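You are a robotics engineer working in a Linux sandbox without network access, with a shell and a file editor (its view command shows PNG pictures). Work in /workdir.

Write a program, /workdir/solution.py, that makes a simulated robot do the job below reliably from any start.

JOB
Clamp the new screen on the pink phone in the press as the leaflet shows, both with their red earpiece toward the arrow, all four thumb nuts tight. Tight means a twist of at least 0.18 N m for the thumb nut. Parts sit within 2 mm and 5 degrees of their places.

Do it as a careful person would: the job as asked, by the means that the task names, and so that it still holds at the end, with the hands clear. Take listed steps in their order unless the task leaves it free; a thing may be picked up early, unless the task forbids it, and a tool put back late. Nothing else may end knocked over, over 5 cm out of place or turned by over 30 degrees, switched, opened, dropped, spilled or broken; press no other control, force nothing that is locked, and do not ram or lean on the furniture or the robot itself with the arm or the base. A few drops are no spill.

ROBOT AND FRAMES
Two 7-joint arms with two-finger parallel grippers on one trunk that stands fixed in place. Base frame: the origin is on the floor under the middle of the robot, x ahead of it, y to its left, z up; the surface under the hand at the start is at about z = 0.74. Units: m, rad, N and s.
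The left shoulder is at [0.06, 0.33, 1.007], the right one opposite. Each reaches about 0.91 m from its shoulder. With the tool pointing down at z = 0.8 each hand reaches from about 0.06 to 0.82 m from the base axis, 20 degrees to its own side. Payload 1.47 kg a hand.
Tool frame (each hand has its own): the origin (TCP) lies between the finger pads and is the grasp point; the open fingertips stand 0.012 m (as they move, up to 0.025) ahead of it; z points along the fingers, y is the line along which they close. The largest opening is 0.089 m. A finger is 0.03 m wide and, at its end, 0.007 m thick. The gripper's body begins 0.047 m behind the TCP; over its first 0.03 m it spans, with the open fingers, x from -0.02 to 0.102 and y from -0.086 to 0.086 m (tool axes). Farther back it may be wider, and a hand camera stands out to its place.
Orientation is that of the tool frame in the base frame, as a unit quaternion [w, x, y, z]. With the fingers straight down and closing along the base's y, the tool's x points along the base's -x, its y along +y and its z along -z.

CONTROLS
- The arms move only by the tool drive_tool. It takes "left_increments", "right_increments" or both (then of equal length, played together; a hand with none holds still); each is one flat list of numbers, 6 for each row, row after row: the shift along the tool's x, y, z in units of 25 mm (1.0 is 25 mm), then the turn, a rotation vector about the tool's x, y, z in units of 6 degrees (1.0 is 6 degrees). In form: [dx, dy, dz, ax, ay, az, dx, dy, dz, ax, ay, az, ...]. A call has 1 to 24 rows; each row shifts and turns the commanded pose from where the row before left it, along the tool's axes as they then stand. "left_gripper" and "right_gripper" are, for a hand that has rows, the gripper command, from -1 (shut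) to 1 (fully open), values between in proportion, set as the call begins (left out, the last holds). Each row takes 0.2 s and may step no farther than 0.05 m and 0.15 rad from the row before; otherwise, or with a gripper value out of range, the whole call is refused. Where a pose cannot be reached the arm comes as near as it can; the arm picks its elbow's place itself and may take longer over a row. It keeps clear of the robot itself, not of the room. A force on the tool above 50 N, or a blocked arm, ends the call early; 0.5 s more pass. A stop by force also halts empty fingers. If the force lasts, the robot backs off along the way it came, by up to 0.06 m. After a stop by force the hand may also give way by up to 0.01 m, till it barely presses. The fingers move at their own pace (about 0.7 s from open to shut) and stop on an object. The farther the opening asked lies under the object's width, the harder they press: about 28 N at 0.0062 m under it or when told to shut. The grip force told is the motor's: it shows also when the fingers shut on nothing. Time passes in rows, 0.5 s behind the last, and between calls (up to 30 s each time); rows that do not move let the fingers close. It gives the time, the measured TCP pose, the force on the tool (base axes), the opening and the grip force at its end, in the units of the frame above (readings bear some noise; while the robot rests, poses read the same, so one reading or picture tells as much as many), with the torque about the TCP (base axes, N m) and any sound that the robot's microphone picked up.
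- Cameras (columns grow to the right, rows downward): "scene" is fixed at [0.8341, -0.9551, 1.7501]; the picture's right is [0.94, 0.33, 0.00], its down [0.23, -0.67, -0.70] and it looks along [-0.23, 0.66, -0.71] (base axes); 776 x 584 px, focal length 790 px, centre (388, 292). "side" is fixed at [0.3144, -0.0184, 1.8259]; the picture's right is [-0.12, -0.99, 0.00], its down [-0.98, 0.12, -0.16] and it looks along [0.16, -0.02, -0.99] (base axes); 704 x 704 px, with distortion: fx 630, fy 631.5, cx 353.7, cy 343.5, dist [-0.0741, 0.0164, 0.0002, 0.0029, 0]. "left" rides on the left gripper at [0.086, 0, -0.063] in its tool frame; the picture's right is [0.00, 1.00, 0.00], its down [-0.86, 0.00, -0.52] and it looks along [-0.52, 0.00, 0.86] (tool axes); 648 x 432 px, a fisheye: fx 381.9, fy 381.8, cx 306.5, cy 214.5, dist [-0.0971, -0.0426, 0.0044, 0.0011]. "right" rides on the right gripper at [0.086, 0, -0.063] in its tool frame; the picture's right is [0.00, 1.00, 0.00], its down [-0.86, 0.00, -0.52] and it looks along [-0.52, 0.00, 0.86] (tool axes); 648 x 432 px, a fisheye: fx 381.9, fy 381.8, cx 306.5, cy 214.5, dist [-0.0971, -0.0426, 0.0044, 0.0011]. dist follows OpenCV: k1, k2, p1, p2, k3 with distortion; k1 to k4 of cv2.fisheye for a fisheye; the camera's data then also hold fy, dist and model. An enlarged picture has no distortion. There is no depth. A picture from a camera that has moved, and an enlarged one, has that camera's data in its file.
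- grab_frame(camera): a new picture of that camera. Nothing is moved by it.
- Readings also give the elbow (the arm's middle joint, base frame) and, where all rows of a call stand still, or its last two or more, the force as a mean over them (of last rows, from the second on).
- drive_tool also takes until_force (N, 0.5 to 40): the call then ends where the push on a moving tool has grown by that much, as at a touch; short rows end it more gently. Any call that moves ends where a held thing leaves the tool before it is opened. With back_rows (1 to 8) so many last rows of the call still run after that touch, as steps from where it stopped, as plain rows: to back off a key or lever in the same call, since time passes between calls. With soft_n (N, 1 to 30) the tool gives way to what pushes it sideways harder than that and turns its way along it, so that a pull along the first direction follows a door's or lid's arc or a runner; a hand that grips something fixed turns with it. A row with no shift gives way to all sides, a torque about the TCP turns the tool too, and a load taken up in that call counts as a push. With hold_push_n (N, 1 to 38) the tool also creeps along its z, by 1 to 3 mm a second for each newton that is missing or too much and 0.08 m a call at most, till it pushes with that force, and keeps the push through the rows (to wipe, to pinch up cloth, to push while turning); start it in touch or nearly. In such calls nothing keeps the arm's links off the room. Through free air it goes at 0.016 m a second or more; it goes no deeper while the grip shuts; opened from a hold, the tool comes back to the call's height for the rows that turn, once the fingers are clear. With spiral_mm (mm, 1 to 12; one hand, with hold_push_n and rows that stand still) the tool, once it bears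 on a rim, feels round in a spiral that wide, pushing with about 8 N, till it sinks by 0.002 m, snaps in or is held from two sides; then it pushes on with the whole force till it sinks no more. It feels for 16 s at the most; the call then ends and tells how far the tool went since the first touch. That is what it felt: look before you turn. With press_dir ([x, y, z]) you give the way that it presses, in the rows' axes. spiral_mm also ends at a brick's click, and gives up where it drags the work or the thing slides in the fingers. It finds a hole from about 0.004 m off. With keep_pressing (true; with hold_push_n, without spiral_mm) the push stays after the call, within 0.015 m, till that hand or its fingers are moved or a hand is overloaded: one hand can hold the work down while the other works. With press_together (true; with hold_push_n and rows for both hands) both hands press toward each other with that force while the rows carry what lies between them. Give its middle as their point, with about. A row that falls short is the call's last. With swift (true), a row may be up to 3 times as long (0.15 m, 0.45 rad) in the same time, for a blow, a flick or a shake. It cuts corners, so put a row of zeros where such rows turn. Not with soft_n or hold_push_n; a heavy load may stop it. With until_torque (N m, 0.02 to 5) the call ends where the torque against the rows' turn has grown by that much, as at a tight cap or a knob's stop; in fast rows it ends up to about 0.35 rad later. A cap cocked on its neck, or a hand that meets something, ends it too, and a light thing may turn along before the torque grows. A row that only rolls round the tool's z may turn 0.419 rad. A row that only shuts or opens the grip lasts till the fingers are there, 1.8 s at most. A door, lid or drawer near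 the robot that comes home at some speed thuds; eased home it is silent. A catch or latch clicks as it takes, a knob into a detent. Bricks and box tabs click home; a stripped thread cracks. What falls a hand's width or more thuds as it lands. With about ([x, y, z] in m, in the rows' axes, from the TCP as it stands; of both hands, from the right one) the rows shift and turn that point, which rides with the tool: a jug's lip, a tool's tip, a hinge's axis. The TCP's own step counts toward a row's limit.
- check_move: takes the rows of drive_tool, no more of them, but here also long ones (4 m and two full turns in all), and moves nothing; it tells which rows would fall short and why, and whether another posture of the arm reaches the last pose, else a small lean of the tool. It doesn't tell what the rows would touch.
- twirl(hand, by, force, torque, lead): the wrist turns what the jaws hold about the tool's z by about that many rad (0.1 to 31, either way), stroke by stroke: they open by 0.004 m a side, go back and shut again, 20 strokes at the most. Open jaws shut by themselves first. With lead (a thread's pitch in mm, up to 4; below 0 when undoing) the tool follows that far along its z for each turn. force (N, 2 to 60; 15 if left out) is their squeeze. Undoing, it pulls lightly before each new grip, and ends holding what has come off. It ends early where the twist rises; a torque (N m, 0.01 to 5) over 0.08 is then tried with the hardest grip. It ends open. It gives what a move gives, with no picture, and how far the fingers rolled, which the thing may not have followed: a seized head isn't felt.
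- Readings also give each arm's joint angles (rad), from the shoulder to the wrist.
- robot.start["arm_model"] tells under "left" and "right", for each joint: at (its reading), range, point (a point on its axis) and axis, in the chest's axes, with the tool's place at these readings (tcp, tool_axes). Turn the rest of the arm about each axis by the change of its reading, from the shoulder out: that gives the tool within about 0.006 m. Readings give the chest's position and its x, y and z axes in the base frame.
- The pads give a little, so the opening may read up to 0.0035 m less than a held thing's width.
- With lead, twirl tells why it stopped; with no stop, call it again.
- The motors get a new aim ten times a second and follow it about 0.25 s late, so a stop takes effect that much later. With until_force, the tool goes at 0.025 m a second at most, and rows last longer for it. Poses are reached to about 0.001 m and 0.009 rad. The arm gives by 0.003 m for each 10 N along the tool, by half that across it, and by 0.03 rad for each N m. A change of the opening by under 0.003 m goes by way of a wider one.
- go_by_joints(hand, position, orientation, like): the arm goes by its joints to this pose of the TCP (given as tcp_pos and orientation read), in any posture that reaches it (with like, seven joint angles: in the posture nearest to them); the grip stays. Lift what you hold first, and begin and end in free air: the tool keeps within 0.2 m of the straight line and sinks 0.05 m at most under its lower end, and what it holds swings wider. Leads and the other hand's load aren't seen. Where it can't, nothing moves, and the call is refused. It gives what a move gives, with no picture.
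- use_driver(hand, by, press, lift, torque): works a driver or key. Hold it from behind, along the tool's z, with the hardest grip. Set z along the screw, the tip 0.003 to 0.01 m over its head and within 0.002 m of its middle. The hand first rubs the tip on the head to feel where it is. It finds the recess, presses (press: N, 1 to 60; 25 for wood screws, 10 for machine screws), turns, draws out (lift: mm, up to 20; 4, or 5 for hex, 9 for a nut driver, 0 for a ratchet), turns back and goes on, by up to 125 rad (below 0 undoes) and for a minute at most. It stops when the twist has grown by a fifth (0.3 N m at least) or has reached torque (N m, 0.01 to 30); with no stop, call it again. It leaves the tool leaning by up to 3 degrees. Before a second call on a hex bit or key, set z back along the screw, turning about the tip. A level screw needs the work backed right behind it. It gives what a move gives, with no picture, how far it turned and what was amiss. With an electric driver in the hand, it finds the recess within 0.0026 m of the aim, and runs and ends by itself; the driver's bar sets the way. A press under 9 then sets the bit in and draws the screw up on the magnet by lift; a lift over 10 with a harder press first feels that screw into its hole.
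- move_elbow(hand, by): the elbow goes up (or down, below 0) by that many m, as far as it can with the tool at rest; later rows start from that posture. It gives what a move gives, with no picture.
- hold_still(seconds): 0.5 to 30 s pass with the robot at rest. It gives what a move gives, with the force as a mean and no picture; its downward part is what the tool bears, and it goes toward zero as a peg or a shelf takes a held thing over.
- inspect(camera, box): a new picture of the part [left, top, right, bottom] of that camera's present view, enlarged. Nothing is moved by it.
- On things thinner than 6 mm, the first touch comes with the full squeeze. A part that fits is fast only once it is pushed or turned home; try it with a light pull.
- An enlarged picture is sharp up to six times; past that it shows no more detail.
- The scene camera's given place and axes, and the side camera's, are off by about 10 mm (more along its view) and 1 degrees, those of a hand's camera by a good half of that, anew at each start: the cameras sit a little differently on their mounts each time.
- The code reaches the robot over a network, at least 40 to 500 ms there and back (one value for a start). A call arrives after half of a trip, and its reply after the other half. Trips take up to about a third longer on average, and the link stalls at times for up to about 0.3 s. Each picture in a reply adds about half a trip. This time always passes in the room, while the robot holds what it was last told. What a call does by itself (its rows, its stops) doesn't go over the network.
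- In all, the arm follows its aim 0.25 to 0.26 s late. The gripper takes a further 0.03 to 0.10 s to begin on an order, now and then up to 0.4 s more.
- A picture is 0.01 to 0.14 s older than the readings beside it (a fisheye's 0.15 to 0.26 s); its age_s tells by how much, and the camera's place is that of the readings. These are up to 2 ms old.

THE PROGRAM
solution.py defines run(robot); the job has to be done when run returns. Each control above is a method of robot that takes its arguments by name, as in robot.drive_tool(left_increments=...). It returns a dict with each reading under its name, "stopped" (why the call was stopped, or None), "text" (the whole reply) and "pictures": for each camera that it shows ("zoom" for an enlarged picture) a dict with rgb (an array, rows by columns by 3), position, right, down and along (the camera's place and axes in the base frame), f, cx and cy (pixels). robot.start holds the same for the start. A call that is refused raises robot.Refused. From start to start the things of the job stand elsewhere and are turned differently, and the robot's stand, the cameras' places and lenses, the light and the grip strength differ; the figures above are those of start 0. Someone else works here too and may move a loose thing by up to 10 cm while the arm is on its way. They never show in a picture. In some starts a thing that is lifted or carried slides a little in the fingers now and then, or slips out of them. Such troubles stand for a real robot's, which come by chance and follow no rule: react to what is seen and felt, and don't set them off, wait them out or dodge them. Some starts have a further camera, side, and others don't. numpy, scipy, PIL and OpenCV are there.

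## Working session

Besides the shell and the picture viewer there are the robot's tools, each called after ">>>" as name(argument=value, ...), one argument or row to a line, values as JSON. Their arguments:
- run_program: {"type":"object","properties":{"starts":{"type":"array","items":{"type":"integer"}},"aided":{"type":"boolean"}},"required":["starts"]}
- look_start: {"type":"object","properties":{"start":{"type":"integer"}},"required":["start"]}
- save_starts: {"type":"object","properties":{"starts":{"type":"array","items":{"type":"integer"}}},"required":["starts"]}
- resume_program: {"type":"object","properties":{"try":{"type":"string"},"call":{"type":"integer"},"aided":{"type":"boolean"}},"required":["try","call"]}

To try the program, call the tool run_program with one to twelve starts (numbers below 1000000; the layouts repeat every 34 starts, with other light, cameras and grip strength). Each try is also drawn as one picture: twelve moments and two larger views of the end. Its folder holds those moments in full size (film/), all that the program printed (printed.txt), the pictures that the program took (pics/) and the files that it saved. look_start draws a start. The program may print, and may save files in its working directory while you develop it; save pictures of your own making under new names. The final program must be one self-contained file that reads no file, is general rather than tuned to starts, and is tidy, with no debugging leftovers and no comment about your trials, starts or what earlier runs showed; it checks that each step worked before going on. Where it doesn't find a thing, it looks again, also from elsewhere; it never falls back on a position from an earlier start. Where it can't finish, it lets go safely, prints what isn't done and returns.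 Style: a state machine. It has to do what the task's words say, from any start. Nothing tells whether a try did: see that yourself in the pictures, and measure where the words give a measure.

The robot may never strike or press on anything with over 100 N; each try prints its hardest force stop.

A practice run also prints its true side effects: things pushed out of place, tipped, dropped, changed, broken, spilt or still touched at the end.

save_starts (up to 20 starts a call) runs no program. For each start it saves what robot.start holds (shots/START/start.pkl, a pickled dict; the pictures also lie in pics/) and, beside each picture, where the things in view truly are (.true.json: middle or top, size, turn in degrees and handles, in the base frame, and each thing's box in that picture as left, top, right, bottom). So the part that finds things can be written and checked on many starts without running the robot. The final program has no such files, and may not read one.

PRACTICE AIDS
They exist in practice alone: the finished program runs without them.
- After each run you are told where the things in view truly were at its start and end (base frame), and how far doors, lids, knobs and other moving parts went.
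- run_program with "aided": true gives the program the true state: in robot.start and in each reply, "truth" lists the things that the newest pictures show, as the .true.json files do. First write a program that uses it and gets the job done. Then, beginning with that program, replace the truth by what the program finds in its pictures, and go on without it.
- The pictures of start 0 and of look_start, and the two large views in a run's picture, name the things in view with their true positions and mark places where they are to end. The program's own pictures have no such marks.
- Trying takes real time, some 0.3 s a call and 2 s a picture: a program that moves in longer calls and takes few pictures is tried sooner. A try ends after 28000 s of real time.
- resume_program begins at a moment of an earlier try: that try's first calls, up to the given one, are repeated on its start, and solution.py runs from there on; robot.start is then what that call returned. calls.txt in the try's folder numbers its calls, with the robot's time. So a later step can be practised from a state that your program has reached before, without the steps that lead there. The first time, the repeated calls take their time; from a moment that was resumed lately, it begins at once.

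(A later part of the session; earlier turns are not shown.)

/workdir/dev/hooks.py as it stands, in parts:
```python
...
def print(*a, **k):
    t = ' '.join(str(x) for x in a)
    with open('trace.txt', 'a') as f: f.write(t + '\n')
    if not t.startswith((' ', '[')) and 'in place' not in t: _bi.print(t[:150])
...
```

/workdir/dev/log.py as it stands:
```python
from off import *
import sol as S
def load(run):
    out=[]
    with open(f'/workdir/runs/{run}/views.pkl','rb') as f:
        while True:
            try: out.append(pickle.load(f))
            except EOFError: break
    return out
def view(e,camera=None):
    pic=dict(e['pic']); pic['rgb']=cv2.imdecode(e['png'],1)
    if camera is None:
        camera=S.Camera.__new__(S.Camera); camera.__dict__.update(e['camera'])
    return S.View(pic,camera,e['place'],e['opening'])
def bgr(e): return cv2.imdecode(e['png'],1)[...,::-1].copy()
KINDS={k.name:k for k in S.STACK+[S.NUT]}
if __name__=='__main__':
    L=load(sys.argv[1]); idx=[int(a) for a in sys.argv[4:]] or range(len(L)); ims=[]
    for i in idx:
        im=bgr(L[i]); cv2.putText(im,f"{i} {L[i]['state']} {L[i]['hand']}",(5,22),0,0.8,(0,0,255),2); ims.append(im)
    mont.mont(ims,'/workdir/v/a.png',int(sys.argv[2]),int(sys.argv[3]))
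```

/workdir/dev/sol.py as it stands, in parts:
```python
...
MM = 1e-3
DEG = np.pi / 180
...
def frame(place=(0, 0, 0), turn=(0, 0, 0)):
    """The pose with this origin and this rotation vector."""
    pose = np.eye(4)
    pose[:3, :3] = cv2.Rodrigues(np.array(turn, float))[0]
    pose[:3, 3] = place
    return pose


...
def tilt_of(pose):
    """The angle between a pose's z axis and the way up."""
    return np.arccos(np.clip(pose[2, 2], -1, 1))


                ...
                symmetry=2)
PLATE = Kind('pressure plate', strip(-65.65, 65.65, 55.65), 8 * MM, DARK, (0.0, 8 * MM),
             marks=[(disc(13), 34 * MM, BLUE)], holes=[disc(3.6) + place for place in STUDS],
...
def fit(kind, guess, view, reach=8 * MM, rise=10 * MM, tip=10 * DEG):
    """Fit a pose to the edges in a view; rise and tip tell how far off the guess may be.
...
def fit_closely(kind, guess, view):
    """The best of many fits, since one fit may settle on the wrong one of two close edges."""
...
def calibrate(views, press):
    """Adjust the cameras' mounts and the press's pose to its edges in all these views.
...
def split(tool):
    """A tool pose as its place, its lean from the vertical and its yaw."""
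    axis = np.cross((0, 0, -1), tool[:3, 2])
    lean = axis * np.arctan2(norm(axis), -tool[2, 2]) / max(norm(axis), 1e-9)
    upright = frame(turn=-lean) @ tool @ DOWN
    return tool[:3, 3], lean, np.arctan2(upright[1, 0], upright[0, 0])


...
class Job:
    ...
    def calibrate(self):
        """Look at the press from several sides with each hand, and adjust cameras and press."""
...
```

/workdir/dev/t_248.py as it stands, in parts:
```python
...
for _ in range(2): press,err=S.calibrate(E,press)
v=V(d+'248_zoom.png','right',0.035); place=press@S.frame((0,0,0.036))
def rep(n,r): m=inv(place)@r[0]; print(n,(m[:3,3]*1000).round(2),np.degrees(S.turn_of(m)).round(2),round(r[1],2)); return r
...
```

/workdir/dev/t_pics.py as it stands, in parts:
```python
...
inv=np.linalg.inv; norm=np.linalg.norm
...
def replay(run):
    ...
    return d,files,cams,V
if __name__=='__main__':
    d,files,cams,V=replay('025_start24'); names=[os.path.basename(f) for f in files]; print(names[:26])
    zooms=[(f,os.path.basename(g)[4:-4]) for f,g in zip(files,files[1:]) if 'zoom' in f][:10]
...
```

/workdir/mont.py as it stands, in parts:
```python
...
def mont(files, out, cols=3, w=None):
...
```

```bash
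cd /workdir; cat > solution.py <<'EOF'
def run(robot):
    for t in robot.grab_frame(camera='scene').get('truth', []):
        if any(k in t['name'] for k in ('plate', 'foam')):
            print({k: t[k] for k in t if k in ('name', 'centre', 'yaw', 'tilt', 'foot_top_z')})
EOF
cat > dev/t_tilt.py <<'EOF'
from t_pics import *
import log as G, re, sys
from multiprocessing import Pool
def cases():
    for f in sorted(glob.glob('/workdir/runs/0*/views.pkl')):
        run=f.split('/')[-2]
        if int(run[:3]) in (18,19,20,24) or run=='013_start3': yield run
    yield '025_start24'; yield '026_start31'
def get(run):
    if run[:3] in ('025','026'):
        d,files,cams,V=replay(run)
        zooms=[(f,os.path.basename(g)[4:-4]) for f,g in zip(files,files[1:]) if 'zoom' in f][:10]
        E=[V(f,h) for f,h in zooms]; press=S.frame((.58,.045,.74) if run[:3]=='025' else (.68,-.005,.74),(0,0,np.pi/2))
        for _ in range(2): press,err=S.calibrate(E,press)
        return V(d+('248' if run[:3]=='025' else '266')+'_zoom.png','right',0.035),press,'?'
    for e in G.load(run):
        if e['state']=='check' and e['kind']=='pressure plate':
            t=[x['tilt'] for x in e['truth'] if 'plate' in x['name']]
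            return G.view(e),e['press'],t
def one(run):
    r=get(run)
    if r is None: return run+' -'
    v,press,t=r; place=press@S.frame((0,0,0.036)); out=f'{run} true {t}'
    def rep(n,r): m=inv(place)@r[0]; return f' | {n} {(m[:3,3]*1000).round(1)} t{np.degrees(S.tilt_of(m)):.1f} s{r[1]:.2f}'
    out+=rep('2.5',S.fit(S.PLATE,place,v,2.5*MM))+rep('7',S.fit(S.PLATE,place,v,7*MM))+rep('close',S.fit_closely(S.PLATE,place,v))+rep('stiff',S.fit(S.PLATE,place,v,2.5*MM,0.1*MM,0.1*DEG))
    return out
if __name__=='__main__':
    with Pool(4) as p:
        for o in p.imap(one,list(cases())): print(o,flush=True)
EOF
cd dev; cmp sol.py final_v7.py; nproc; OMP_NUM_THREADS=1 timeout 550 python3 t_tilt.py
```

```text
2
013_start3 true [3] | 2.5 [-0.8 -0.3  1.9] t3.6 s0.62 | 7 [-0.8 -0.3  1.9] t3.6 s0.63 | close [-0.8 -0.3  1.9] t3.7 s0.63 | stiff [-0.2 -0.6  0. ] t0.0 s0.34
018_start0 true [0] | 2.5 [ 0.1  0.2 -0.3] t0.1 s0.53 | 7 [ 0.3  0.2 -0.2] t0.1 s0.50 | close [ 0.1  0.2 -0.3] t0.1 s0.53 | stiff [ 0.2  0.2 -0.1] t0.0 s0.50
018_start10 true [0] | 2.5 [ 0.   0.4 -0.3] t0.1 s0.56 | 7 [ 0.   0.4 -0.3] t0.1 s0.56 | close [ 0.   0.4 -0.3] t0.1 s0.57 | stiff [ 0.1  0.4 -0.1] t0.1 s0.55
018_start13 true [0] | 2.5 [ 0.4 -0.5 -0.7] t0.3 s0.53 | 7 [ 0.4 -0.5 -0.7] t0.3 s0.53 | close [ 0.4 -0.5 -0.7] t0.3 s0.53 | stiff [ 0.5 -0.4 -0.1] t0.0 s0.49
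018_start14 true [0] | 2.5 [ 0.3 -0.5 -0.6] t0.2 s0.55 | 7 [ 0.3 -0.5 -0.6] t0.2 s0.55 | close [ 0.3 -0.5 -0.6] t0.2 s0.55 | stiff [ 0.2 -0.5 -0.1] t0.0 s0.51
018_start15 true [0] | 2.5 [ 0.4  0.8 -0.2] t0.2 s0.60 | 7 [ 0.4  0.8 -0.2] t0.2 s0.59 | close [ 0.4  0.8 -0.2] t0.2 s0.60 | stiff [ 0.4  0.8 -0.1] t0.1 s0.59
018_start2 true [0] | 2.5 [-0.6  0.9 -0.6] t0.1 s0.52 | 7 [-0.6  0.9 -0.6] t0.1 s0.52 | close [-0.6  0.9 -0.6] t0.1 s0.52 | stiff [-0.6  0.9 -0.2] t0.0 s0.50
018_start38 true [0] | 2.5 [ 0.6 -1.2 -0.2] t0.3 s0.61 | 7 [ 0.6 -1.1 -0.2] t0.3 s0.61 | close [ 0.6 -1.2 -0.2] t0.3 s0.61 | stiff [ 0.7 -1.1 -0. ] t0.0 s0.60
018_start45 true [0] | 2.5 [-0.1 -1.1 -0.1] t0.3 s0.54 | 7 [-0.1 -1.1 -0.1] t0.3 s0.54 | close [-0.1 -1.1 -0.1] t0.3 s0.54 | stiff [-0.  -1.1 -0. ] t0.0 s0.54
018_start46 true [3] | 2.5 [-0.5  0.4  1.4] t3.7 s0.60 | 7 [-0.5  0.4  1.4] t3.7 s0.60 | close [-0.5  0.4  1.4] t3.7 s0.61 | stiff [-0.7 -0.4  0. ] t0.0 s0.29
018_start50 true [0] | 2.5 [-0.2 -0.3 -0.5] t0.2 s0.56 | 7 [-0.2 -0.3 -0.5] t0.2 s0.55 | close [-0.2 -0.3 -0.5] t0.2 s0.56 | stiff [-0.2 -0.4 -0.1] t0.0 s0.60
018_start7 true [0] | 2.5 [ 0.3 -0.9  0.1] t0.2 s0.56 | 7 [ 0.3 -0.9  0.1] t0.2 s0.56 | close [ 0.3 -0.9  0.1] t0.2 s0.56 | stiff [ 0.4 -0.9  0. ] t0.0 s0.56
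018_start9 true [0] | 2.5 [ 0.2  0.8 -0.4] t0.2 s0.63 | 7 [-1.9  0.8  0. ] t1.1 s0.55 | close [ 0.1  0.8 -0.4] t0.1 s0.63 | stiff [ 0.   0.8 -0.1] t0.1 s0.62
019_start10 true [3] | 2.5 [ 0.8 -0.8  1.1] t3.3 s0.57 | 7 [ 0.8 -0.8  1.1] t3.3 s0.57 | close [ 0.8 -0.8  1.1] t3.3 s0.57 | stiff [ 0.7 -0.5 -0. ] t0.0 s0.38
019_start35 true [0] | 2.5 [-0.1 -0.7  0.2] t0.1 s0.56 | 7 [-0.1 -0.7  0.2] t0.1 s0.56 | close [-0.  -0.6  0.2] t0.1 s0.57 | stiff [-0.  -0.6  0. ] t0.0 s0.57
019_start37 true [0] | 2.5 [ 0.7 -1.1  0.2] t0.2 s0.58 | 7 [ 0.7 -1.1  0.2] t0.2 s0.59 | close [ 0.7 -1.1  0.2] t0.2 s0.59 | stiff [ 0.7 -1.   0.1] t0.0 s0.58
019_start38 true [0] | 2.5 [ 0.4 -1.   0.2] t0.2 s0.61 | 7 [ 0.4 -1.   0.2] t0.3 s0.60 | close [ 0.4 -1.   0.2] t0.2 s0.61 | stiff [ 0.4 -0.9  0.1] t0.1 s0.60
019_start39 true [0] | 2.5 [ 0.4 -0.4 -0.1] t0.2 s0.67 | 7 [ 0.4 -0.4 -0.2] t0.2 s0.67 | close [ 0.4 -0.4 -0.2] t0.2 s0.67 | stiff [ 0.4 -0.4 -0.1] t0.1 s0.66
019_start40 true [0] | 2.5 [-0.3 -0.5 -0.4] t0.1 s0.61 | 7 [-0.3 -0.5 -0.4] t0.0 s0.60 | close [-0.3 -0.4 -0.4] t0.1 s0.61 | stiff [-0.3 -0.6 -0.1] t0.1 s0.58
019_start41 true [0] | 2.5 [ 1.  -0.1 -0.6] t0.3 s0.63 | 7 [-2. -0. -0.] t1.1 s0.51 | close [ 1.  -0.1 -0.6] t0.3 s0.63 | stiff [ 0.8  0.  -0.1] t0.1 s0.59
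019_start42 true [0] | 2.5 [ 0.1 -0.2 -0.7] t0.3 s0.59 | 7 [-0.2 -3.6  1.1] t3.3 s0.47 | close [ 0.1 -0.1 -0.7] t0.3 s0.61 | stiff [ 0.  -0.8 -0.1] t0.0 s0.52
019_start45 true [0] | 2.5 [-0.6 -0.4 -0.1] t0.1 s0.53 | 7 [-0.6 -0.4 -0.1] t0.1 s0.54 | close [-0.6 -0.4 -0.1] t0.1 s0.54 | stiff [-0.6 -0.4 -0. ] t0.0 s0.53
019_start48 true [0] | 2.5 [ 0.1 -0.4  0.4] t1.7 s0.48 | 7 [ 0.1 -0.3  0.4] t1.7 s0.48 | close [ 0.1 -0.3  0.4] t1.7 s0.49 | stiff [ 0.2  0.7 -0.1] t0.0 s0.44
019_start72 true [0] | 2.5 [ 0.1 -1.   0.1] t0.2 s0.62 | 7 [ 0.1 -1.   0.1] t0.3 s0.62 | close [ 0.1 -1.   0.1] t0.2 s0.62 | stiff [ 0.1 -0.9  0. ] t0.1 s0.61
019_start9 true [0] | 2.5 [-0.3 -0.4 -0.1] t0.1 s0.61 | 7 [-0.3 -0.4 -0.1] t0.1 s0.61 | close [-0.3 -0.4 -0.1] t0.1 s0.62 | stiff [-0.4 -0.4 -0.1] t0.0 s0.61
020_start34 true [0] | 2.5 [ 0.2 -0.5 -0.4] t0.2 s0.53 | 7 [ 0.2 -0.5 -0.3] t0.2 s0.54 | close [ 0.2 -0.5 -0.3] t0.2 s0.54 | stiff [ 0.3 -0.5 -0.1] t0.0 s0.53
020_start36 true [0] | 2.5 [-0.1  0.2 -0.1] t0.0 s0.55 | 7 [-0.1  0.2 -0.1] t0.1 s0.54 | close [-0.1  0.2 -0.1] t0.0 s0.55 | stiff [-0.1  0.3 -0. ] t0.0 s0.55
020_start43 true [0] | 2.5 [-0.3 -0.  -0.1] t0.2 s0.53 | 7 [-0.3 -0.  -0.1] t0.2 s0.53 | close [-0.3 -0.  -0.1] t0.2 s0.53 | stiff [-0.3 -0.  -0. ] t0.1 s0.53
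020_start44 true [0] | 2.5 [ 0.6  0.4 -0.2] t0.1 s0.61 | 7 [ 0.6  0.4 -0.2] t0.1 s0.61 | close [ 0.6  0.4 -0.2] t0.1 s0.61 | stiff [ 0.7  0.4 -0.1] t0.1 s0.61
020_start47 true [0] | 2.5 [-0.3 -0.5 -0.5] t0.1 s0.54 | 7 [-0.3 -0.5 -0.5] t0.1 s0.54 | close [-0.3 -0.5 -0.5] t0.1 s0.54 | stiff [-0.3 -0.5 -0.2] t0.0 s0.53
020_start49 true [0] | 2.5 [ 0.1 -0.4 -0.4] t0.1 s0.70 | 7 [ 0.1 -0.4 -0.4] t0.1 s0.70 | close [ 0.1 -0.4 -0.4] t0.1 s0.71 | stiff [ 0.1 -0.6 -0.1] t0.0 s0.69
020_start69 true [0] | 2.5 [ 1.  -1.1 -0.3] t0.1 s0.56 | 7 [ 1.  -1.1 -0.3] t0.1 s0.55 | close [ 1.  -1.1 -0.3] t0.1 s0.56 | stiff [ 1.  -1.1 -0.1] t0.0 s0.54
020_start73 true [0] | 2.5 [ 0.1 -0.7 -0.1] t0.2 s0.58 | 7 [ 0.1 -0.7 -0.1] t0.1 s0.58 | close [ 0.1 -0.7 -0.1] t0.2 s0.58 | stiff [ 0.1 -0.7 -0. ] t0.0 s0.57
020_start74 true [0] | 2.5 [-1.   0.5  0. ] t0.2 s0.63 | 7 [-1.  -0.6  0.3] t1.1 s0.60 | close [-1.   0.5  0. ] t0.2 s0.64 | stiff [-1.1  0.5 -0. ] t0.0 s0.63
020_start77 true [0] | 2.5 [0.7 0.9 0.3] t0.1 s0.57 | 7 [0.7 0.9 0.3] t0.1 s0.57 | close [0.7 0.9 0.3] t0.1 s0.57 | stiff [0.6 0.9 0.1] t0.0 s0.57
020_start81 -
020_start83 true [0] | 2.5 [-0.4 -0.3 -0.4] t0.2 s0.60 | 7 [-0.4 -0.3 -0.4] t0.2 s0.59 | close [-0.4 -0.3 -0.4] t0.2 s0.60 | stiff [-0.4 -0.3 -0.1] t0.1 s0.57
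024_start102 true [0] | 2.5 [-0.1 -0.3 -0.5] t0.2 s0.51 | 7 [-0.2 -0.3 -0.6] t0.1 s0.51 | close [-0.4 -0.3 -0.6] t0.0 s0.52 | stiff [-0.  -0.2 -0.1] t0.0 s0.48
024_start103 true [0] | 2.5 [ 0.4 -0.8 -0.1] t0.1 s0.57 | 7 [ 0.4 -0.8 -0.1] t0.1 s0.57 | close [ 0.4 -0.8 -0.1] t0.1 s0.58 | stiff [ 0.4 -0.7 -0. ] t0.0 s0.57
024_start68 true [0] | 2.5 [ 0.9 -0.5 -0.4] t0.2 s0.58 | 7 [ 0.8 -0.5 -0.4] t0.1 s0.58 | close [ 0.9 -0.5 -0.4] t0.1 s0.58 | stiff [ 1.  -0.5 -0.1] t0.0 s0.56
024_start70 true [0] | 2.5 [-0.1 -0.6  0.4] t0.2 s0.53 | 7 [-0.1 -0.6  0.4] t0.2 s0.53 | close [-0.1 -0.6  0.4] t0.2 s0.53 | stiff [-0.1 -0.6  0.1] t0.0 s0.51
024_start71 true [0] | 2.5 [ 0.8 -0.9  0.4] t0.3 s0.58 | 7 [ 0.6 -3.3  2.1] t2.8 s0.41 | close [ 0.7 -0.4  0.3] t0.3 s0.63 | stiff [ 0.8 -0.3  0.1] t0.0 s0.62
024_start75 true [0] | 2.5 [-0.2  0.3 -0.3] t0.3 s0.68 | 7 [-0.2  0.3 -0.3] t0.3 s0.68 | close [-0.2  0.3 -0.3] t0.3 s0.68 | stiff [-0.3  0.3 -0.1] t0.1 s0.65
024_start76 true [0] | 2.5 [ 0.4  0.3 -0.2] t0.2 s0.60 | 7 [-0.3 -3.2  0.8] t2.7 s0.44 | close [ 0.4  0.4 -0.2] t0.2 s0.61 | stiff [ 0.4  0.2 -0.1] t0.0 s0.58
024_start78 true [0] | 2.5 [ 0.2 -0.2 -1. ] t0.2 s0.58 | 7 [ 0.2 -0.2 -1. ] t0.2 s0.58 | close [ 0.2 -0.2 -1. ] t0.2 s0.58 | stiff [ 0.6 -0.2 -0.1] t0.1 s0.51
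024_start79 true [0] | 2.5 [ 0.2 -0.6 -0.3] t0.2 s0.54 | 7 [ 0.2 -0.6 -0.3] t0.2 s0.54 | close [ 0.2 -0.6 -0.3] t0.2 s0.54 | stiff [ 0.2 -0.5 -0.1] t0.0 s0.53
024_start80 true [0] | 2.5 [ 0.3 -0.2  0.3] t0.1 s0.58 | 7 [ 0.2 -0.2  0.3] t0.1 s0.57 | close [ 0.3 -0.2  0.3] t0.1 s0.58 | stiff [ 0.3 -0.2  0.1] t0.0 s0.57
024_start82 true [0] | 2.5 [ 0.5 -1.3  0.3] t0.1 s0.59 | 7 [ 0.5 -1.3  0.3] t0.1 s0.58 | close [ 0.5 -1.3  0.3] t0.1 s0.59 | stiff [ 0.5 -1.3  0.1] t0.0 s0.58
024_start84 true [3] | 2.5 [-0.7  0.3  1.4] t3.5 s0.55 | 7 [-0.6  0.3  1.4] t3.5 s0.55 | close [-0.7  0.3  1.4] t3.5 s0.56 | stiff [-0.4 -0.   0. ] t0.0 s0.28
025_start24 true ? | 2.5 [-0.  -0.8 -0.5] t0.5 s0.50 | 7 [-0.3 -4.5  1.1] t4.7 s0.51 | close [-0.3 -4.5  1.1] t4.6 s0.51 | stiff [-0.1 -0.9 -0. ] t0.1 s0.47
026_start31 true ? | 2.5 [ 2.2 -0.   0.3] t3.8 s0.55 | 7 [ 2.2 -0.   0.3] t3.8 s0.55 | close [ 2.2 -0.   0.3] t3.8 s0.55 | stiff [2.2 0.5 0.1] t0.0 s0.37
```

>>> resume_program(
  try="025_start24",
  call=216,
  aided=true,
)

```text
start 24: the program ran to its end; ended at 329 s after 1 calls; force stops 0; side effects: none; picture: runs/040_start24/film.png
truly, at the start (base frame, m): green silicone pad middle [0.575, 0.316, 0.755], turned -105.0 degrees; open pink phone middle [0.664, 0.295, 0.757], turned -100.0 degrees; new screen middle [0.485, 0.338, 0.754], turned -105.0 degrees; yellow foam pad middle [0.442, -0.166, 0.757], turned -95.0 degrees; pressure plate middle [0.633, -0.108, 0.769], turned -99.0 degrees; thumb nut middle [0.514, -0.225, 0.753], turned 23.0 degrees; thumb nut middle [0.646, -0.41, 0.747], turned 139.0 degrees; thumb nut middle [0.441, 0.0, 0.747], turned -76.0 degrees; thumb nut middle [0.521, -0.139, 0.753], turned -167.0 degrees; square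 parts board middle [0.521, -0.216, 0.746], turned -97.0 degrees; long parts board middle [0.575, 0.316, 0.746], turned -103.0 degrees
truly, at the end (base frame, m): green silicone pad middle [0.58, 0.045, 0.754], turned 90.0 degrees; open pink phone middle [0.58, 0.045, 0.761], turned -90.0 degrees; new screen middle [0.58, 0.045, 0.766], turned -90.0 degrees; yellow foam pad middle [0.58, 0.045, 0.772], turned -90.0 degrees; pressure plate middle [0.581, 0.045, 0.793], turned -90.0 degrees; thumb nut middle [0.514, -0.225, 0.753], turned 23.0 degrees; thumb nut middle [0.646, -0.41, 0.747], turned 139.0 degrees; thumb nut middle [0.441, 0.0, 0.747], turned -76.0 degrees; thumb nut middle [0.521, -0.139, 0.753], turned -167.0 degrees; earpiece middle [0.564, 0.678, 0.756], turned -91.0 degrees; headphone jack middle [0.502, 0.678, 0.756], turned -91.0 degrees; leaflet middle [0.84, -0.064, 0.873], turned -83.0 degrees; long parts board middle [0.575, 0.316, 0.746], turned -103.0 degrees; square parts board middle [0.521, -0.216, 0.746], turned -97.0 degrees; narrow parts board middle [0.595, 0.74, 0.746], turned -90.0 degrees
{'name': 'yellow foam pad', 'centre': [0.58, 0.045, 0.772], 'yaw': -90.0, 'tilt': 0, 'foot_top_z': [0.768, 0.776]}
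{'name': 'pressure plate', 'centre': [0.581, 0.045, 0.793], 'yaw': -90.0, 'tilt': 0, 'foot_top_z': [0.776, 0.81]}
```

```bash
cd /workdir; cp dev/final_v7.py solution.py; cd runs/026_start30/pics; python3 - <<'EOF'
import glob,cv2,sys
sys.path.insert(0,'/workdir'); import mont
fs=[f for f in sorted(glob.glob('*.png')) if int(f[:3])>=325]
print(len(fs))
ims=[]
for f in fs[:72]:
    im=cv2.imread(f); h,w=im.shape[:2]; s=220/max(h,w); im=cv2.resize(im,(int(w*s),int(h*s)),interpolation=cv2.INTER_AREA)
    cv2.putText(im,f[:-4],(3,14),0,0.5,(0,0,255),1); ims.append(im)
mont.mont(ims,'/workdir/v/s30.png',9)
EOF
```

```text
74
```

View /workdir/v/s30.png

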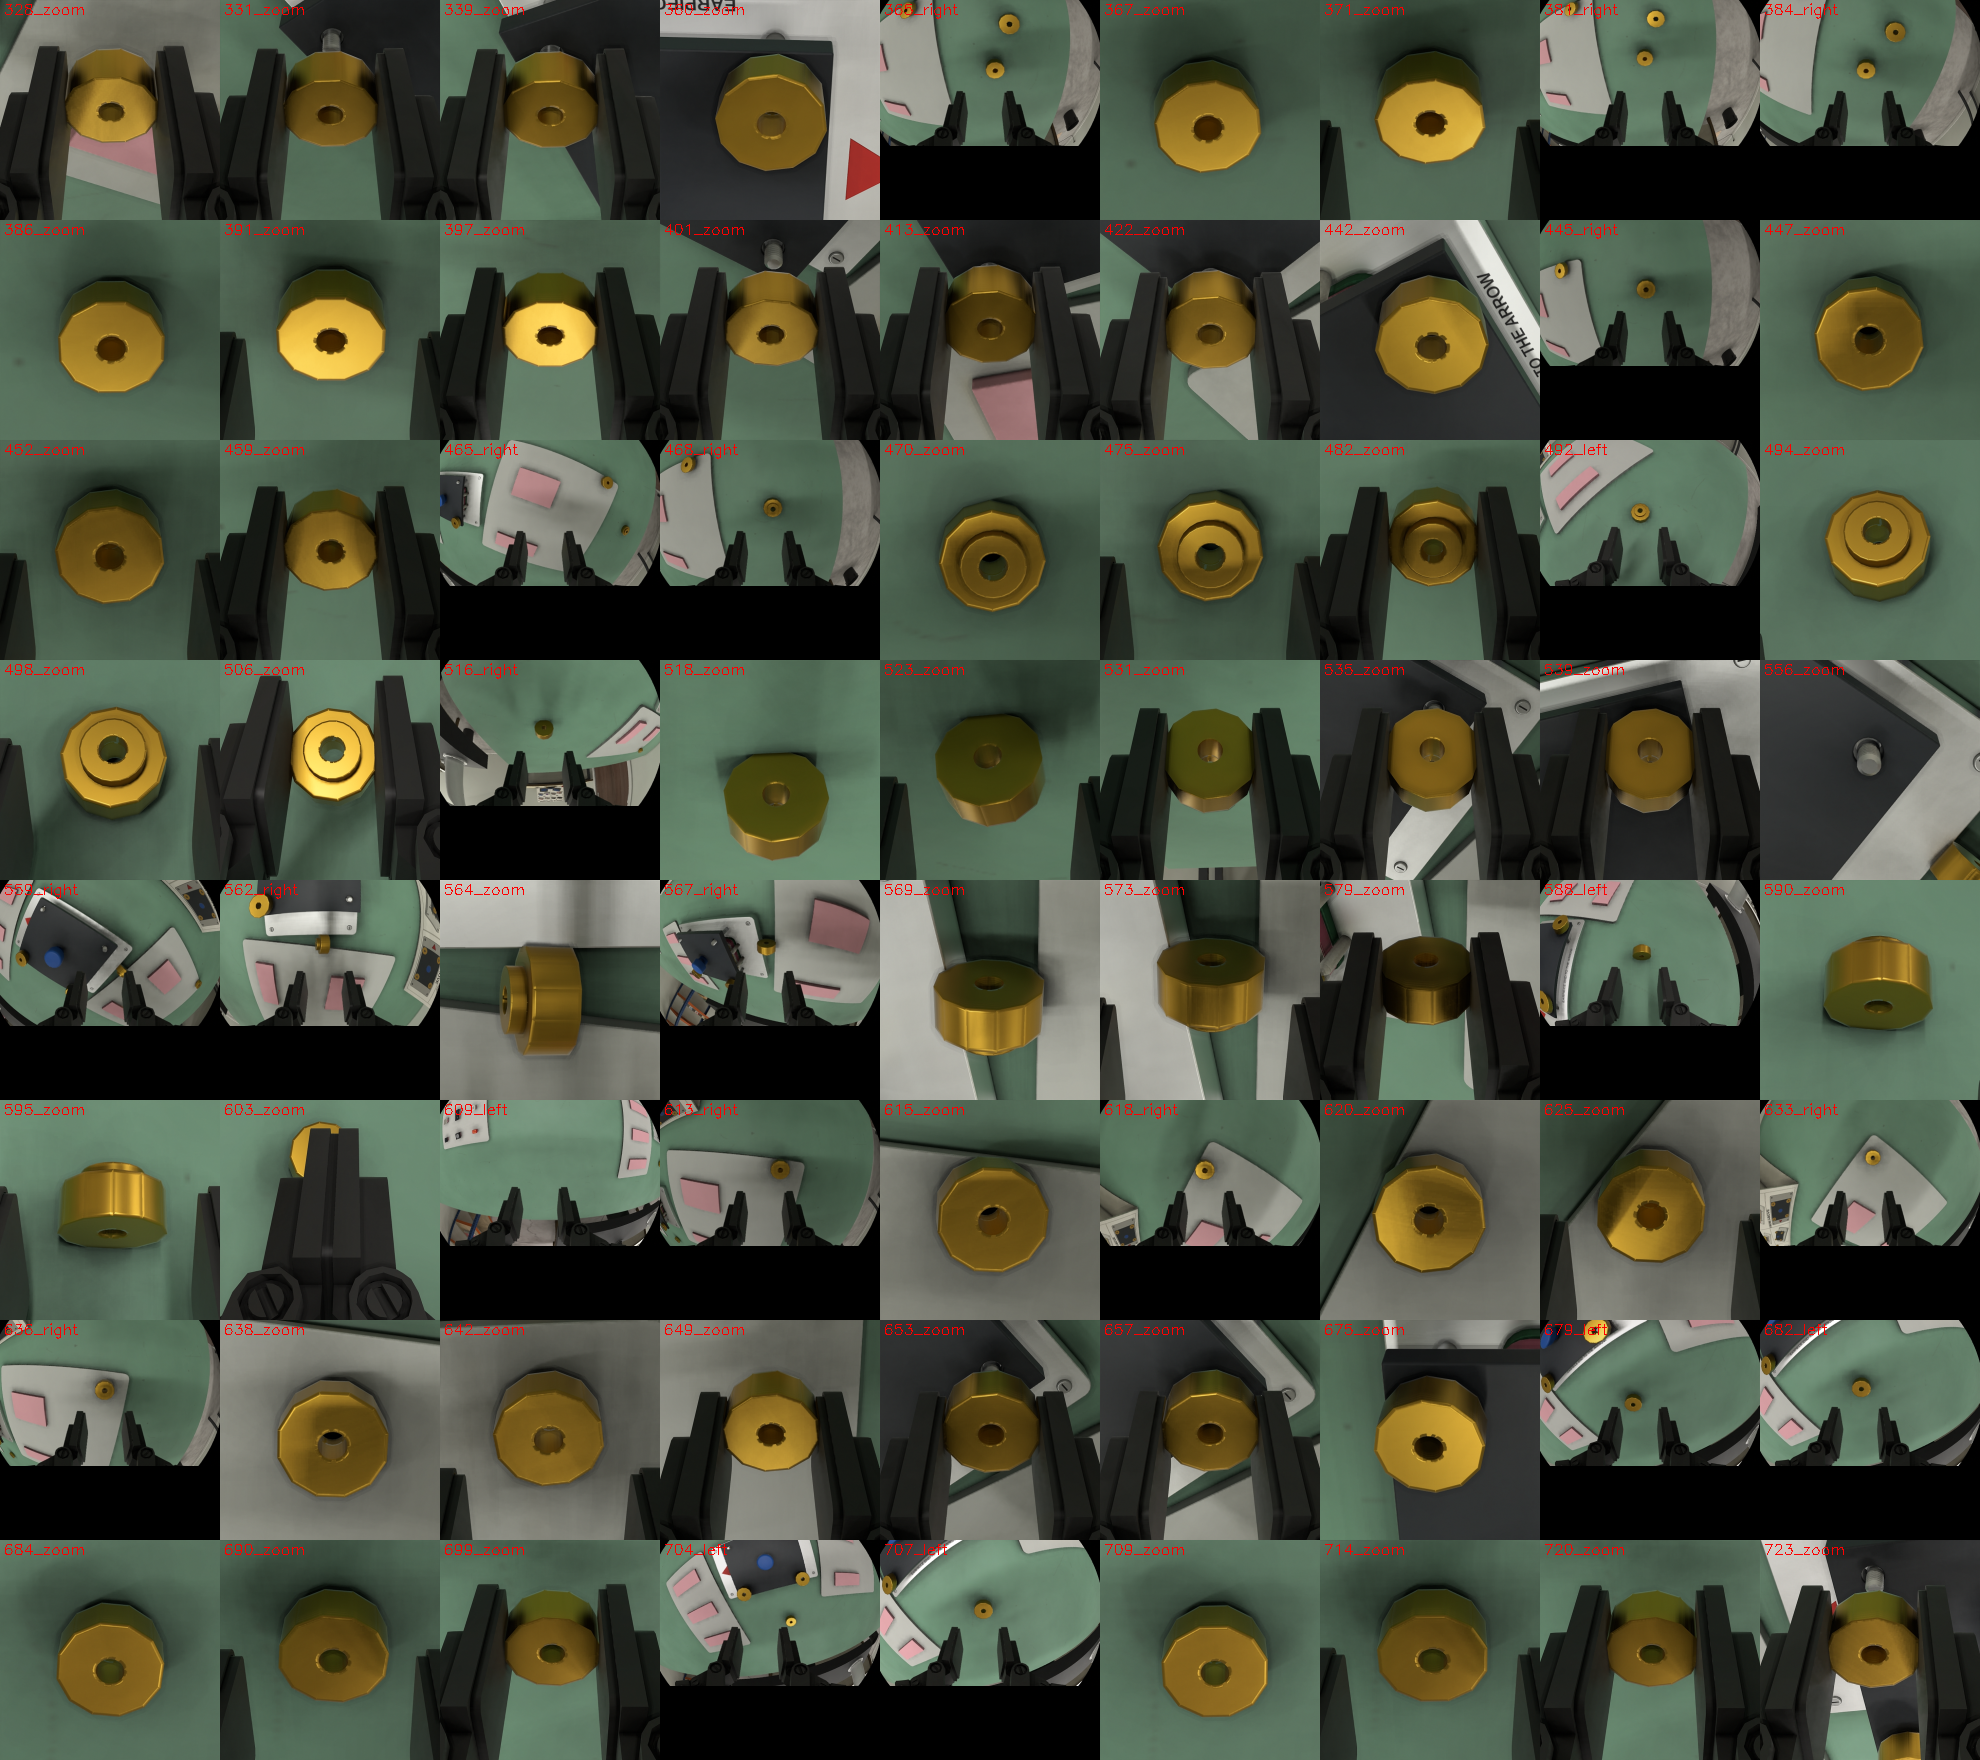

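```bash
cd /workdir; python3 - <<'EOF'
import glob,os
for run,pics in (('026_start30',(531,535,539,556)),('025_start26',())):
    z=[int(os.path.basename(f)[:3]) for f in sorted(glob.glob(f'runs/{run}/pics/*zoom.png'))]
    L=[l.split() for l in open(f'runs/{run}/calls.txt')]
    ins=[int(l[0]) for l in L if l[3]=='inspect']
    print(run,len(z),len(ins),{p:ins[z.index(p)] for p in pics})
    if pics:
        a,b=ins[z.index(531)],ins[z.index(556)]
        print(' '.join(f'{l[0]}:{l[1]}:{l[3]}' for l in L[a-1:b]))
EOF
cat runs/025_start26/printed.txt
cat > solution.py <<'EOF'
def run(robot):
    r = robot.hold_still(seconds=0.5)
    print({k: r[k] for k in r if k.startswith('right') and any(w in k for w in ('tcp', 'orient', 'force', 'opening', 'torque'))})
    for t in robot.grab_frame(camera='right').get('truth', []):
        if any(k in t['name'] for k in ('nut',)) and t['centre'][2] > 0.76:
            print({k: t[k] for k in t if k in ('name', 'centre', 'yaw', 'tilt', 'foot_top_z')})
    robot.inspect(camera='scene', box=[370, 180, 500, 300])
EOF
```

```text
026_start30 101 101 {531: 480, 535: 483, 539: 487, 556: 504}
480:1139.3:inspect 481:1146.0:drive_tool 482:1147.4:hold_still 483:1147.9:inspect 484:1154.4:drive_tool 485:1155.6:drive_tool 486:1157.1:hold_still 487:1157.5:inspect 488:1162.3:drive_tool 489:1163.5:drive_tool 490:1165.4:drive_tool 491:1167.0:drive_tool 492:1168.3:drive_tool 493:1169.7:drive_tool 494:1174.1:drive_tool 495:1175.4:drive_tool 496:1176.6:drive_tool 497:1177.7:drive_tool 498:1179.2:drive_tool 499:1180.4:drive_tool 500:1200.0:twirl 501:1201.5:drive_tool 502:1203.2:drive_tool 503:1204.7:hold_still 504:1205.2:inspect
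025_start26 76 76 {}
the green silicone pad is in place
the pink phone is in place
the new screen is in place
the yellow foam pad is in place
the pressure plate is in place
the thumb nut is in place
the thumb nut is in place
the thumb nut is in place
SEAT: the thumb nut does not go into its place
the thumb nut is in place
thumb nut 1 holds 0.31 N m
thumb nut 2 holds 0.33 N m
thumb nut 3 holds 0.31 N m
thumb nut 4 holds 0.32 N m
the screen is clamped
```

>>> resume_program(
  try="026_start30",
  call=487,
  aided=true,
)

```text
start 30: the program ran to its end; ended at 1161 s after 3 calls; force stops 0; side effects: sp nut0 is still touched; picture: runs/041_start30/film.png
truly, at the start (base frame, m): green silicone pad middle [0.607, 0.238, 0.755], turned -87.0 degrees; open pink phone middle [0.698, 0.245, 0.757], turned -82.0 degrees; new screen middle [0.515, 0.231, 0.754], turned -87.0 degrees; yellow foam pad middle [0.597, -0.148, 0.757], turned -95.0 degrees; pressure plate middle [0.773, -0.049, 0.766], turned -113.0 degrees; thumb nut middle [0.725, -0.427, 0.747], turned -18.0 degrees; thumb nut middle [0.783, -0.3, 0.753], turned 72.0 degrees; thumb nut middle [0.694, -0.16, 0.755], turned -7.0 degrees; thumb nut middle [0.665, -0.401, 0.747], turned 134.0 degrees; long parts board middle [0.607, 0.238, 0.746], turned -85.0 degrees; square parts board middle [0.676, -0.199, 0.746], turned -98.0 degrees
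truly, at the end (base frame, m): green silicone pad middle [0.68, 0.044, 0.754], turned -90.0 degrees; open pink phone middle [0.68, 0.045, 0.761], turned -90.0 degrees; new screen middle [0.68, 0.044, 0.766], turned -90.0 degrees; yellow foam pad middle [0.681, 0.045, 0.772], turned -90.0 degrees; pressure plate middle [0.681, 0.046, 0.793], turned -90.0 degrees; thumb nut middle [0.723, -0.007, 0.801], turned -90.0 degrees; thumb nut middle [0.783, -0.3, 0.753], turned 72.0 degrees; thumb nut middle [0.636, 0.097, 0.792], turned 24.0 degrees; thumb nut middle [0.636, -0.007, 0.792], turned 153.0 degrees; square parts board middle [0.676, -0.199, 0.746], turned -98.0 degrees; leaflet middle [0.97, 0.034, 0.873], turned -89.0 degrees; headphone jack middle [0.602, 0.678, 0.756], turned -91.0 degrees; earpiece middle [0.664, 0.678, 0.756], turned -91.0 degrees; long parts board middle [0.607, 0.238, 0.746], turned -85.0 degrees; fingerprint reader middle [0.726, 0.678, 0.755], turned -92.0 degrees; narrow parts board middle [0.695, 0.74, 0.746], turned -90.0 degrees
{'right_tcp_pos': [0.7172, -0.0055, 0.8202], 'right_orientation': [0.015, 0.978, -0.121, 0.171], 'right_wrist_force': [0.2, -0.3, -1.2], 'right_mean force': [0.08, 0.0, -0.39], 'right_ft_torque': [-0.01, 0.0, -0.02], 'right_opening': 0.0241, 'right_grip_force': 27.9}
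{'name': 'thumb nut', 'centre': [0.723, -0.007, 0.801], 'yaw': -90.0, 'tilt': 51, 'foot_top_z': [0.783, 0.819]}
{'name': 'thumb nut', 'centre': [0.636, 0.097, 0.792], 'yaw': 24.0, 'tilt': 0, 'foot_top_z': [0.785, 0.8]}
{'name': 'thumb nut', 'centre': [0.636, -0.007, 0.792], 'yaw': 153.0, 'tilt': 0, 'foot_top_z': [0.785, 0.8]}
```

>>> resume_program(
  try="026_start30",
  call=491,
  aided=true,
)

```text
start 30: the program ran to its end; ended at 1170 s after 3 calls; force stops 0; side effects: sp nut0 is still touched; picture: runs/042_start30/film.png
truly, at the start (base frame, m): green silicone pad middle [0.607, 0.238, 0.755], turned -87.0 degrees; open pink phone middle [0.698, 0.245, 0.757], turned -82.0 degrees; new screen middle [0.515, 0.231, 0.754], turned -87.0 degrees; yellow foam pad middle [0.597, -0.148, 0.757], turned -95.0 degrees; pressure plate middle [0.773, -0.049, 0.766], turned -113.0 degrees; thumb nut middle [0.725, -0.427, 0.747], turned -18.0 degrees; thumb nut middle [0.783, -0.3, 0.753], turned 72.0 degrees; thumb nut middle [0.694, -0.16, 0.755], turned -7.0 degrees; thumb nut middle [0.665, -0.401, 0.747], turned 134.0 degrees; long parts board middle [0.607, 0.238, 0.746], turned -85.0 degrees; square parts board middle [0.676, -0.199, 0.746], turned -98.0 degrees
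truly, at the end (base frame, m): green silicone pad middle [0.68, 0.044, 0.754], turned -90.0 degrees; open pink phone middle [0.68, 0.045, 0.761], turned -90.0 degrees; new screen middle [0.68, 0.044, 0.766], turned -90.0 degrees; yellow foam pad middle [0.681, 0.045, 0.772], turned -90.0 degrees; pressure plate middle [0.681, 0.046, 0.793], turned -90.0 degrees; thumb nut middle [0.724, -0.005, 0.801], turned -127.0 degrees; thumb nut middle [0.783, -0.3, 0.753], turned 72.0 degrees; thumb nut middle [0.636, 0.097, 0.792], turned 24.0 degrees; thumb nut middle [0.636, -0.007, 0.792], turned 153.0 degrees; square parts board middle [0.676, -0.199, 0.746], turned -98.0 degrees; leaflet middle [0.97, 0.034, 0.873], turned -89.0 degrees; headphone jack middle [0.602, 0.678, 0.756], turned -91.0 degrees; earpiece middle [0.664, 0.678, 0.756], turned -91.0 degrees; long parts board middle [0.607, 0.238, 0.746], turned -85.0 degrees; fingerprint reader middle [0.726, 0.678, 0.755], turned -92.0 degrees; narrow parts board middle [0.695, 0.74, 0.746], turned -90.0 degrees
{'right_tcp_pos': [0.7202, -0.0011, 0.8193], 'right_orientation': [0.071, 0.887, -0.428, 0.156], 'right_wrist_force': [1.8, -2.0, 0.4], 'right_mean force': [0.34, -1.62, 0.56], 'right_ft_torque': [-0.06, -0.04, -0.03], 'right_opening': 0.0242, 'right_grip_force': 28.0}
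{'name': 'thumb nut', 'centre': [0.724, -0.005, 0.801], 'yaw': -127.0, 'tilt': 51, 'foot_top_z': [0.783, 0.818]}
{'name': 'thumb nut', 'centre': [0.636, 0.097, 0.792], 'yaw': 24.0, 'tilt': 0, 'foot_top_z': [0.785, 0.8]}
{'name': 'thumb nut', 'centre': [0.636, -0.007, 0.792], 'yaw': 153.0, 'tilt': 0, 'foot_top_z': [0.785, 0.8]}
```

>>> resume_program(
  try="026_start30",
  call=493,
  aided=true,
)

```text
start 30: the program ran to its end; ended at 1173 s after 3 calls; force stops 0; side effects: none; picture: runs/043_start30/film.png
truly, at the start (base frame, m): green silicone pad middle [0.607, 0.238, 0.755], turned -87.0 degrees; open pink phone middle [0.698, 0.245, 0.757], turned -82.0 degrees; new screen middle [0.515, 0.231, 0.754], turned -87.0 degrees; yellow foam pad middle [0.597, -0.148, 0.757], turned -95.0 degrees; pressure plate middle [0.773, -0.049, 0.766], turned -113.0 degrees; thumb nut middle [0.725, -0.427, 0.747], turned -18.0 degrees; thumb nut middle [0.783, -0.3, 0.753], turned 72.0 degrees; thumb nut middle [0.694, -0.16, 0.755], turned -7.0 degrees; thumb nut middle [0.665, -0.401, 0.747], turned 134.0 degrees; long parts board middle [0.607, 0.238, 0.746], turned -85.0 degrees; square parts board middle [0.676, -0.199, 0.746], turned -98.0 degrees
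truly, at the end (base frame, m): green silicone pad middle [0.68, 0.044, 0.754], turned -90.0 degrees; open pink phone middle [0.68, 0.045, 0.761], turned -90.0 degrees; new screen middle [0.68, 0.044, 0.766], turned -90.0 degrees; yellow foam pad middle [0.681, 0.045, 0.772], turned -90.0 degrees; pressure plate middle [0.681, 0.046, 0.793], turned -90.0 degrees; thumb nut middle [0.724, -0.005, 0.8], turned -127.0 degrees; thumb nut middle [0.783, -0.3, 0.753], turned 72.0 degrees; thumb nut middle [0.636, 0.097, 0.792], turned 24.0 degrees; thumb nut middle [0.636, -0.007, 0.792], turned 153.0 degrees; square parts board middle [0.676, -0.199, 0.746], turned -98.0 degrees; headphone jack middle [0.602, 0.678, 0.756], turned -91.0 degrees; leaflet middle [0.97, 0.034, 0.873], turned -89.0 degrees; earpiece middle [0.664, 0.678, 0.756], turned -91.0 degrees; long parts board middle [0.607, 0.238, 0.746], turned -85.0 degrees; fingerprint reader middle [0.726, 0.678, 0.755], turned -92.0 degrees; narrow parts board middle [0.695, 0.74, 0.746], turned -90.0 degrees
{'right_tcp_pos': [0.7108, 0.0048, 0.8474], 'right_orientation': [0.07, 0.888, -0.427, 0.155], 'right_wrist_force': [0.2, -0.3, -0.7], 'right_mean force': [0.08, 0.0, 0.09], 'right_ft_torque': [-0.01, 0.0, -0.02], 'right_opening': 0.0346, 'right_grip_force': 0.0}
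{'name': 'thumb nut', 'centre': [0.724, -0.005, 0.8], 'yaw': -127.0, 'tilt': 50, 'foot_top_z': [0.783, 0.818]}
{'name': 'thumb nut', 'centre': [0.636, 0.097, 0.792], 'yaw': 24.0, 'tilt': 0, 'foot_top_z': [0.785, 0.8]}
{'name': 'thumb nut', 'centre': [0.636, -0.007, 0.792], 'yaw': 153.0, 'tilt': 0, 'foot_top_z': [0.785, 0.8]}
```

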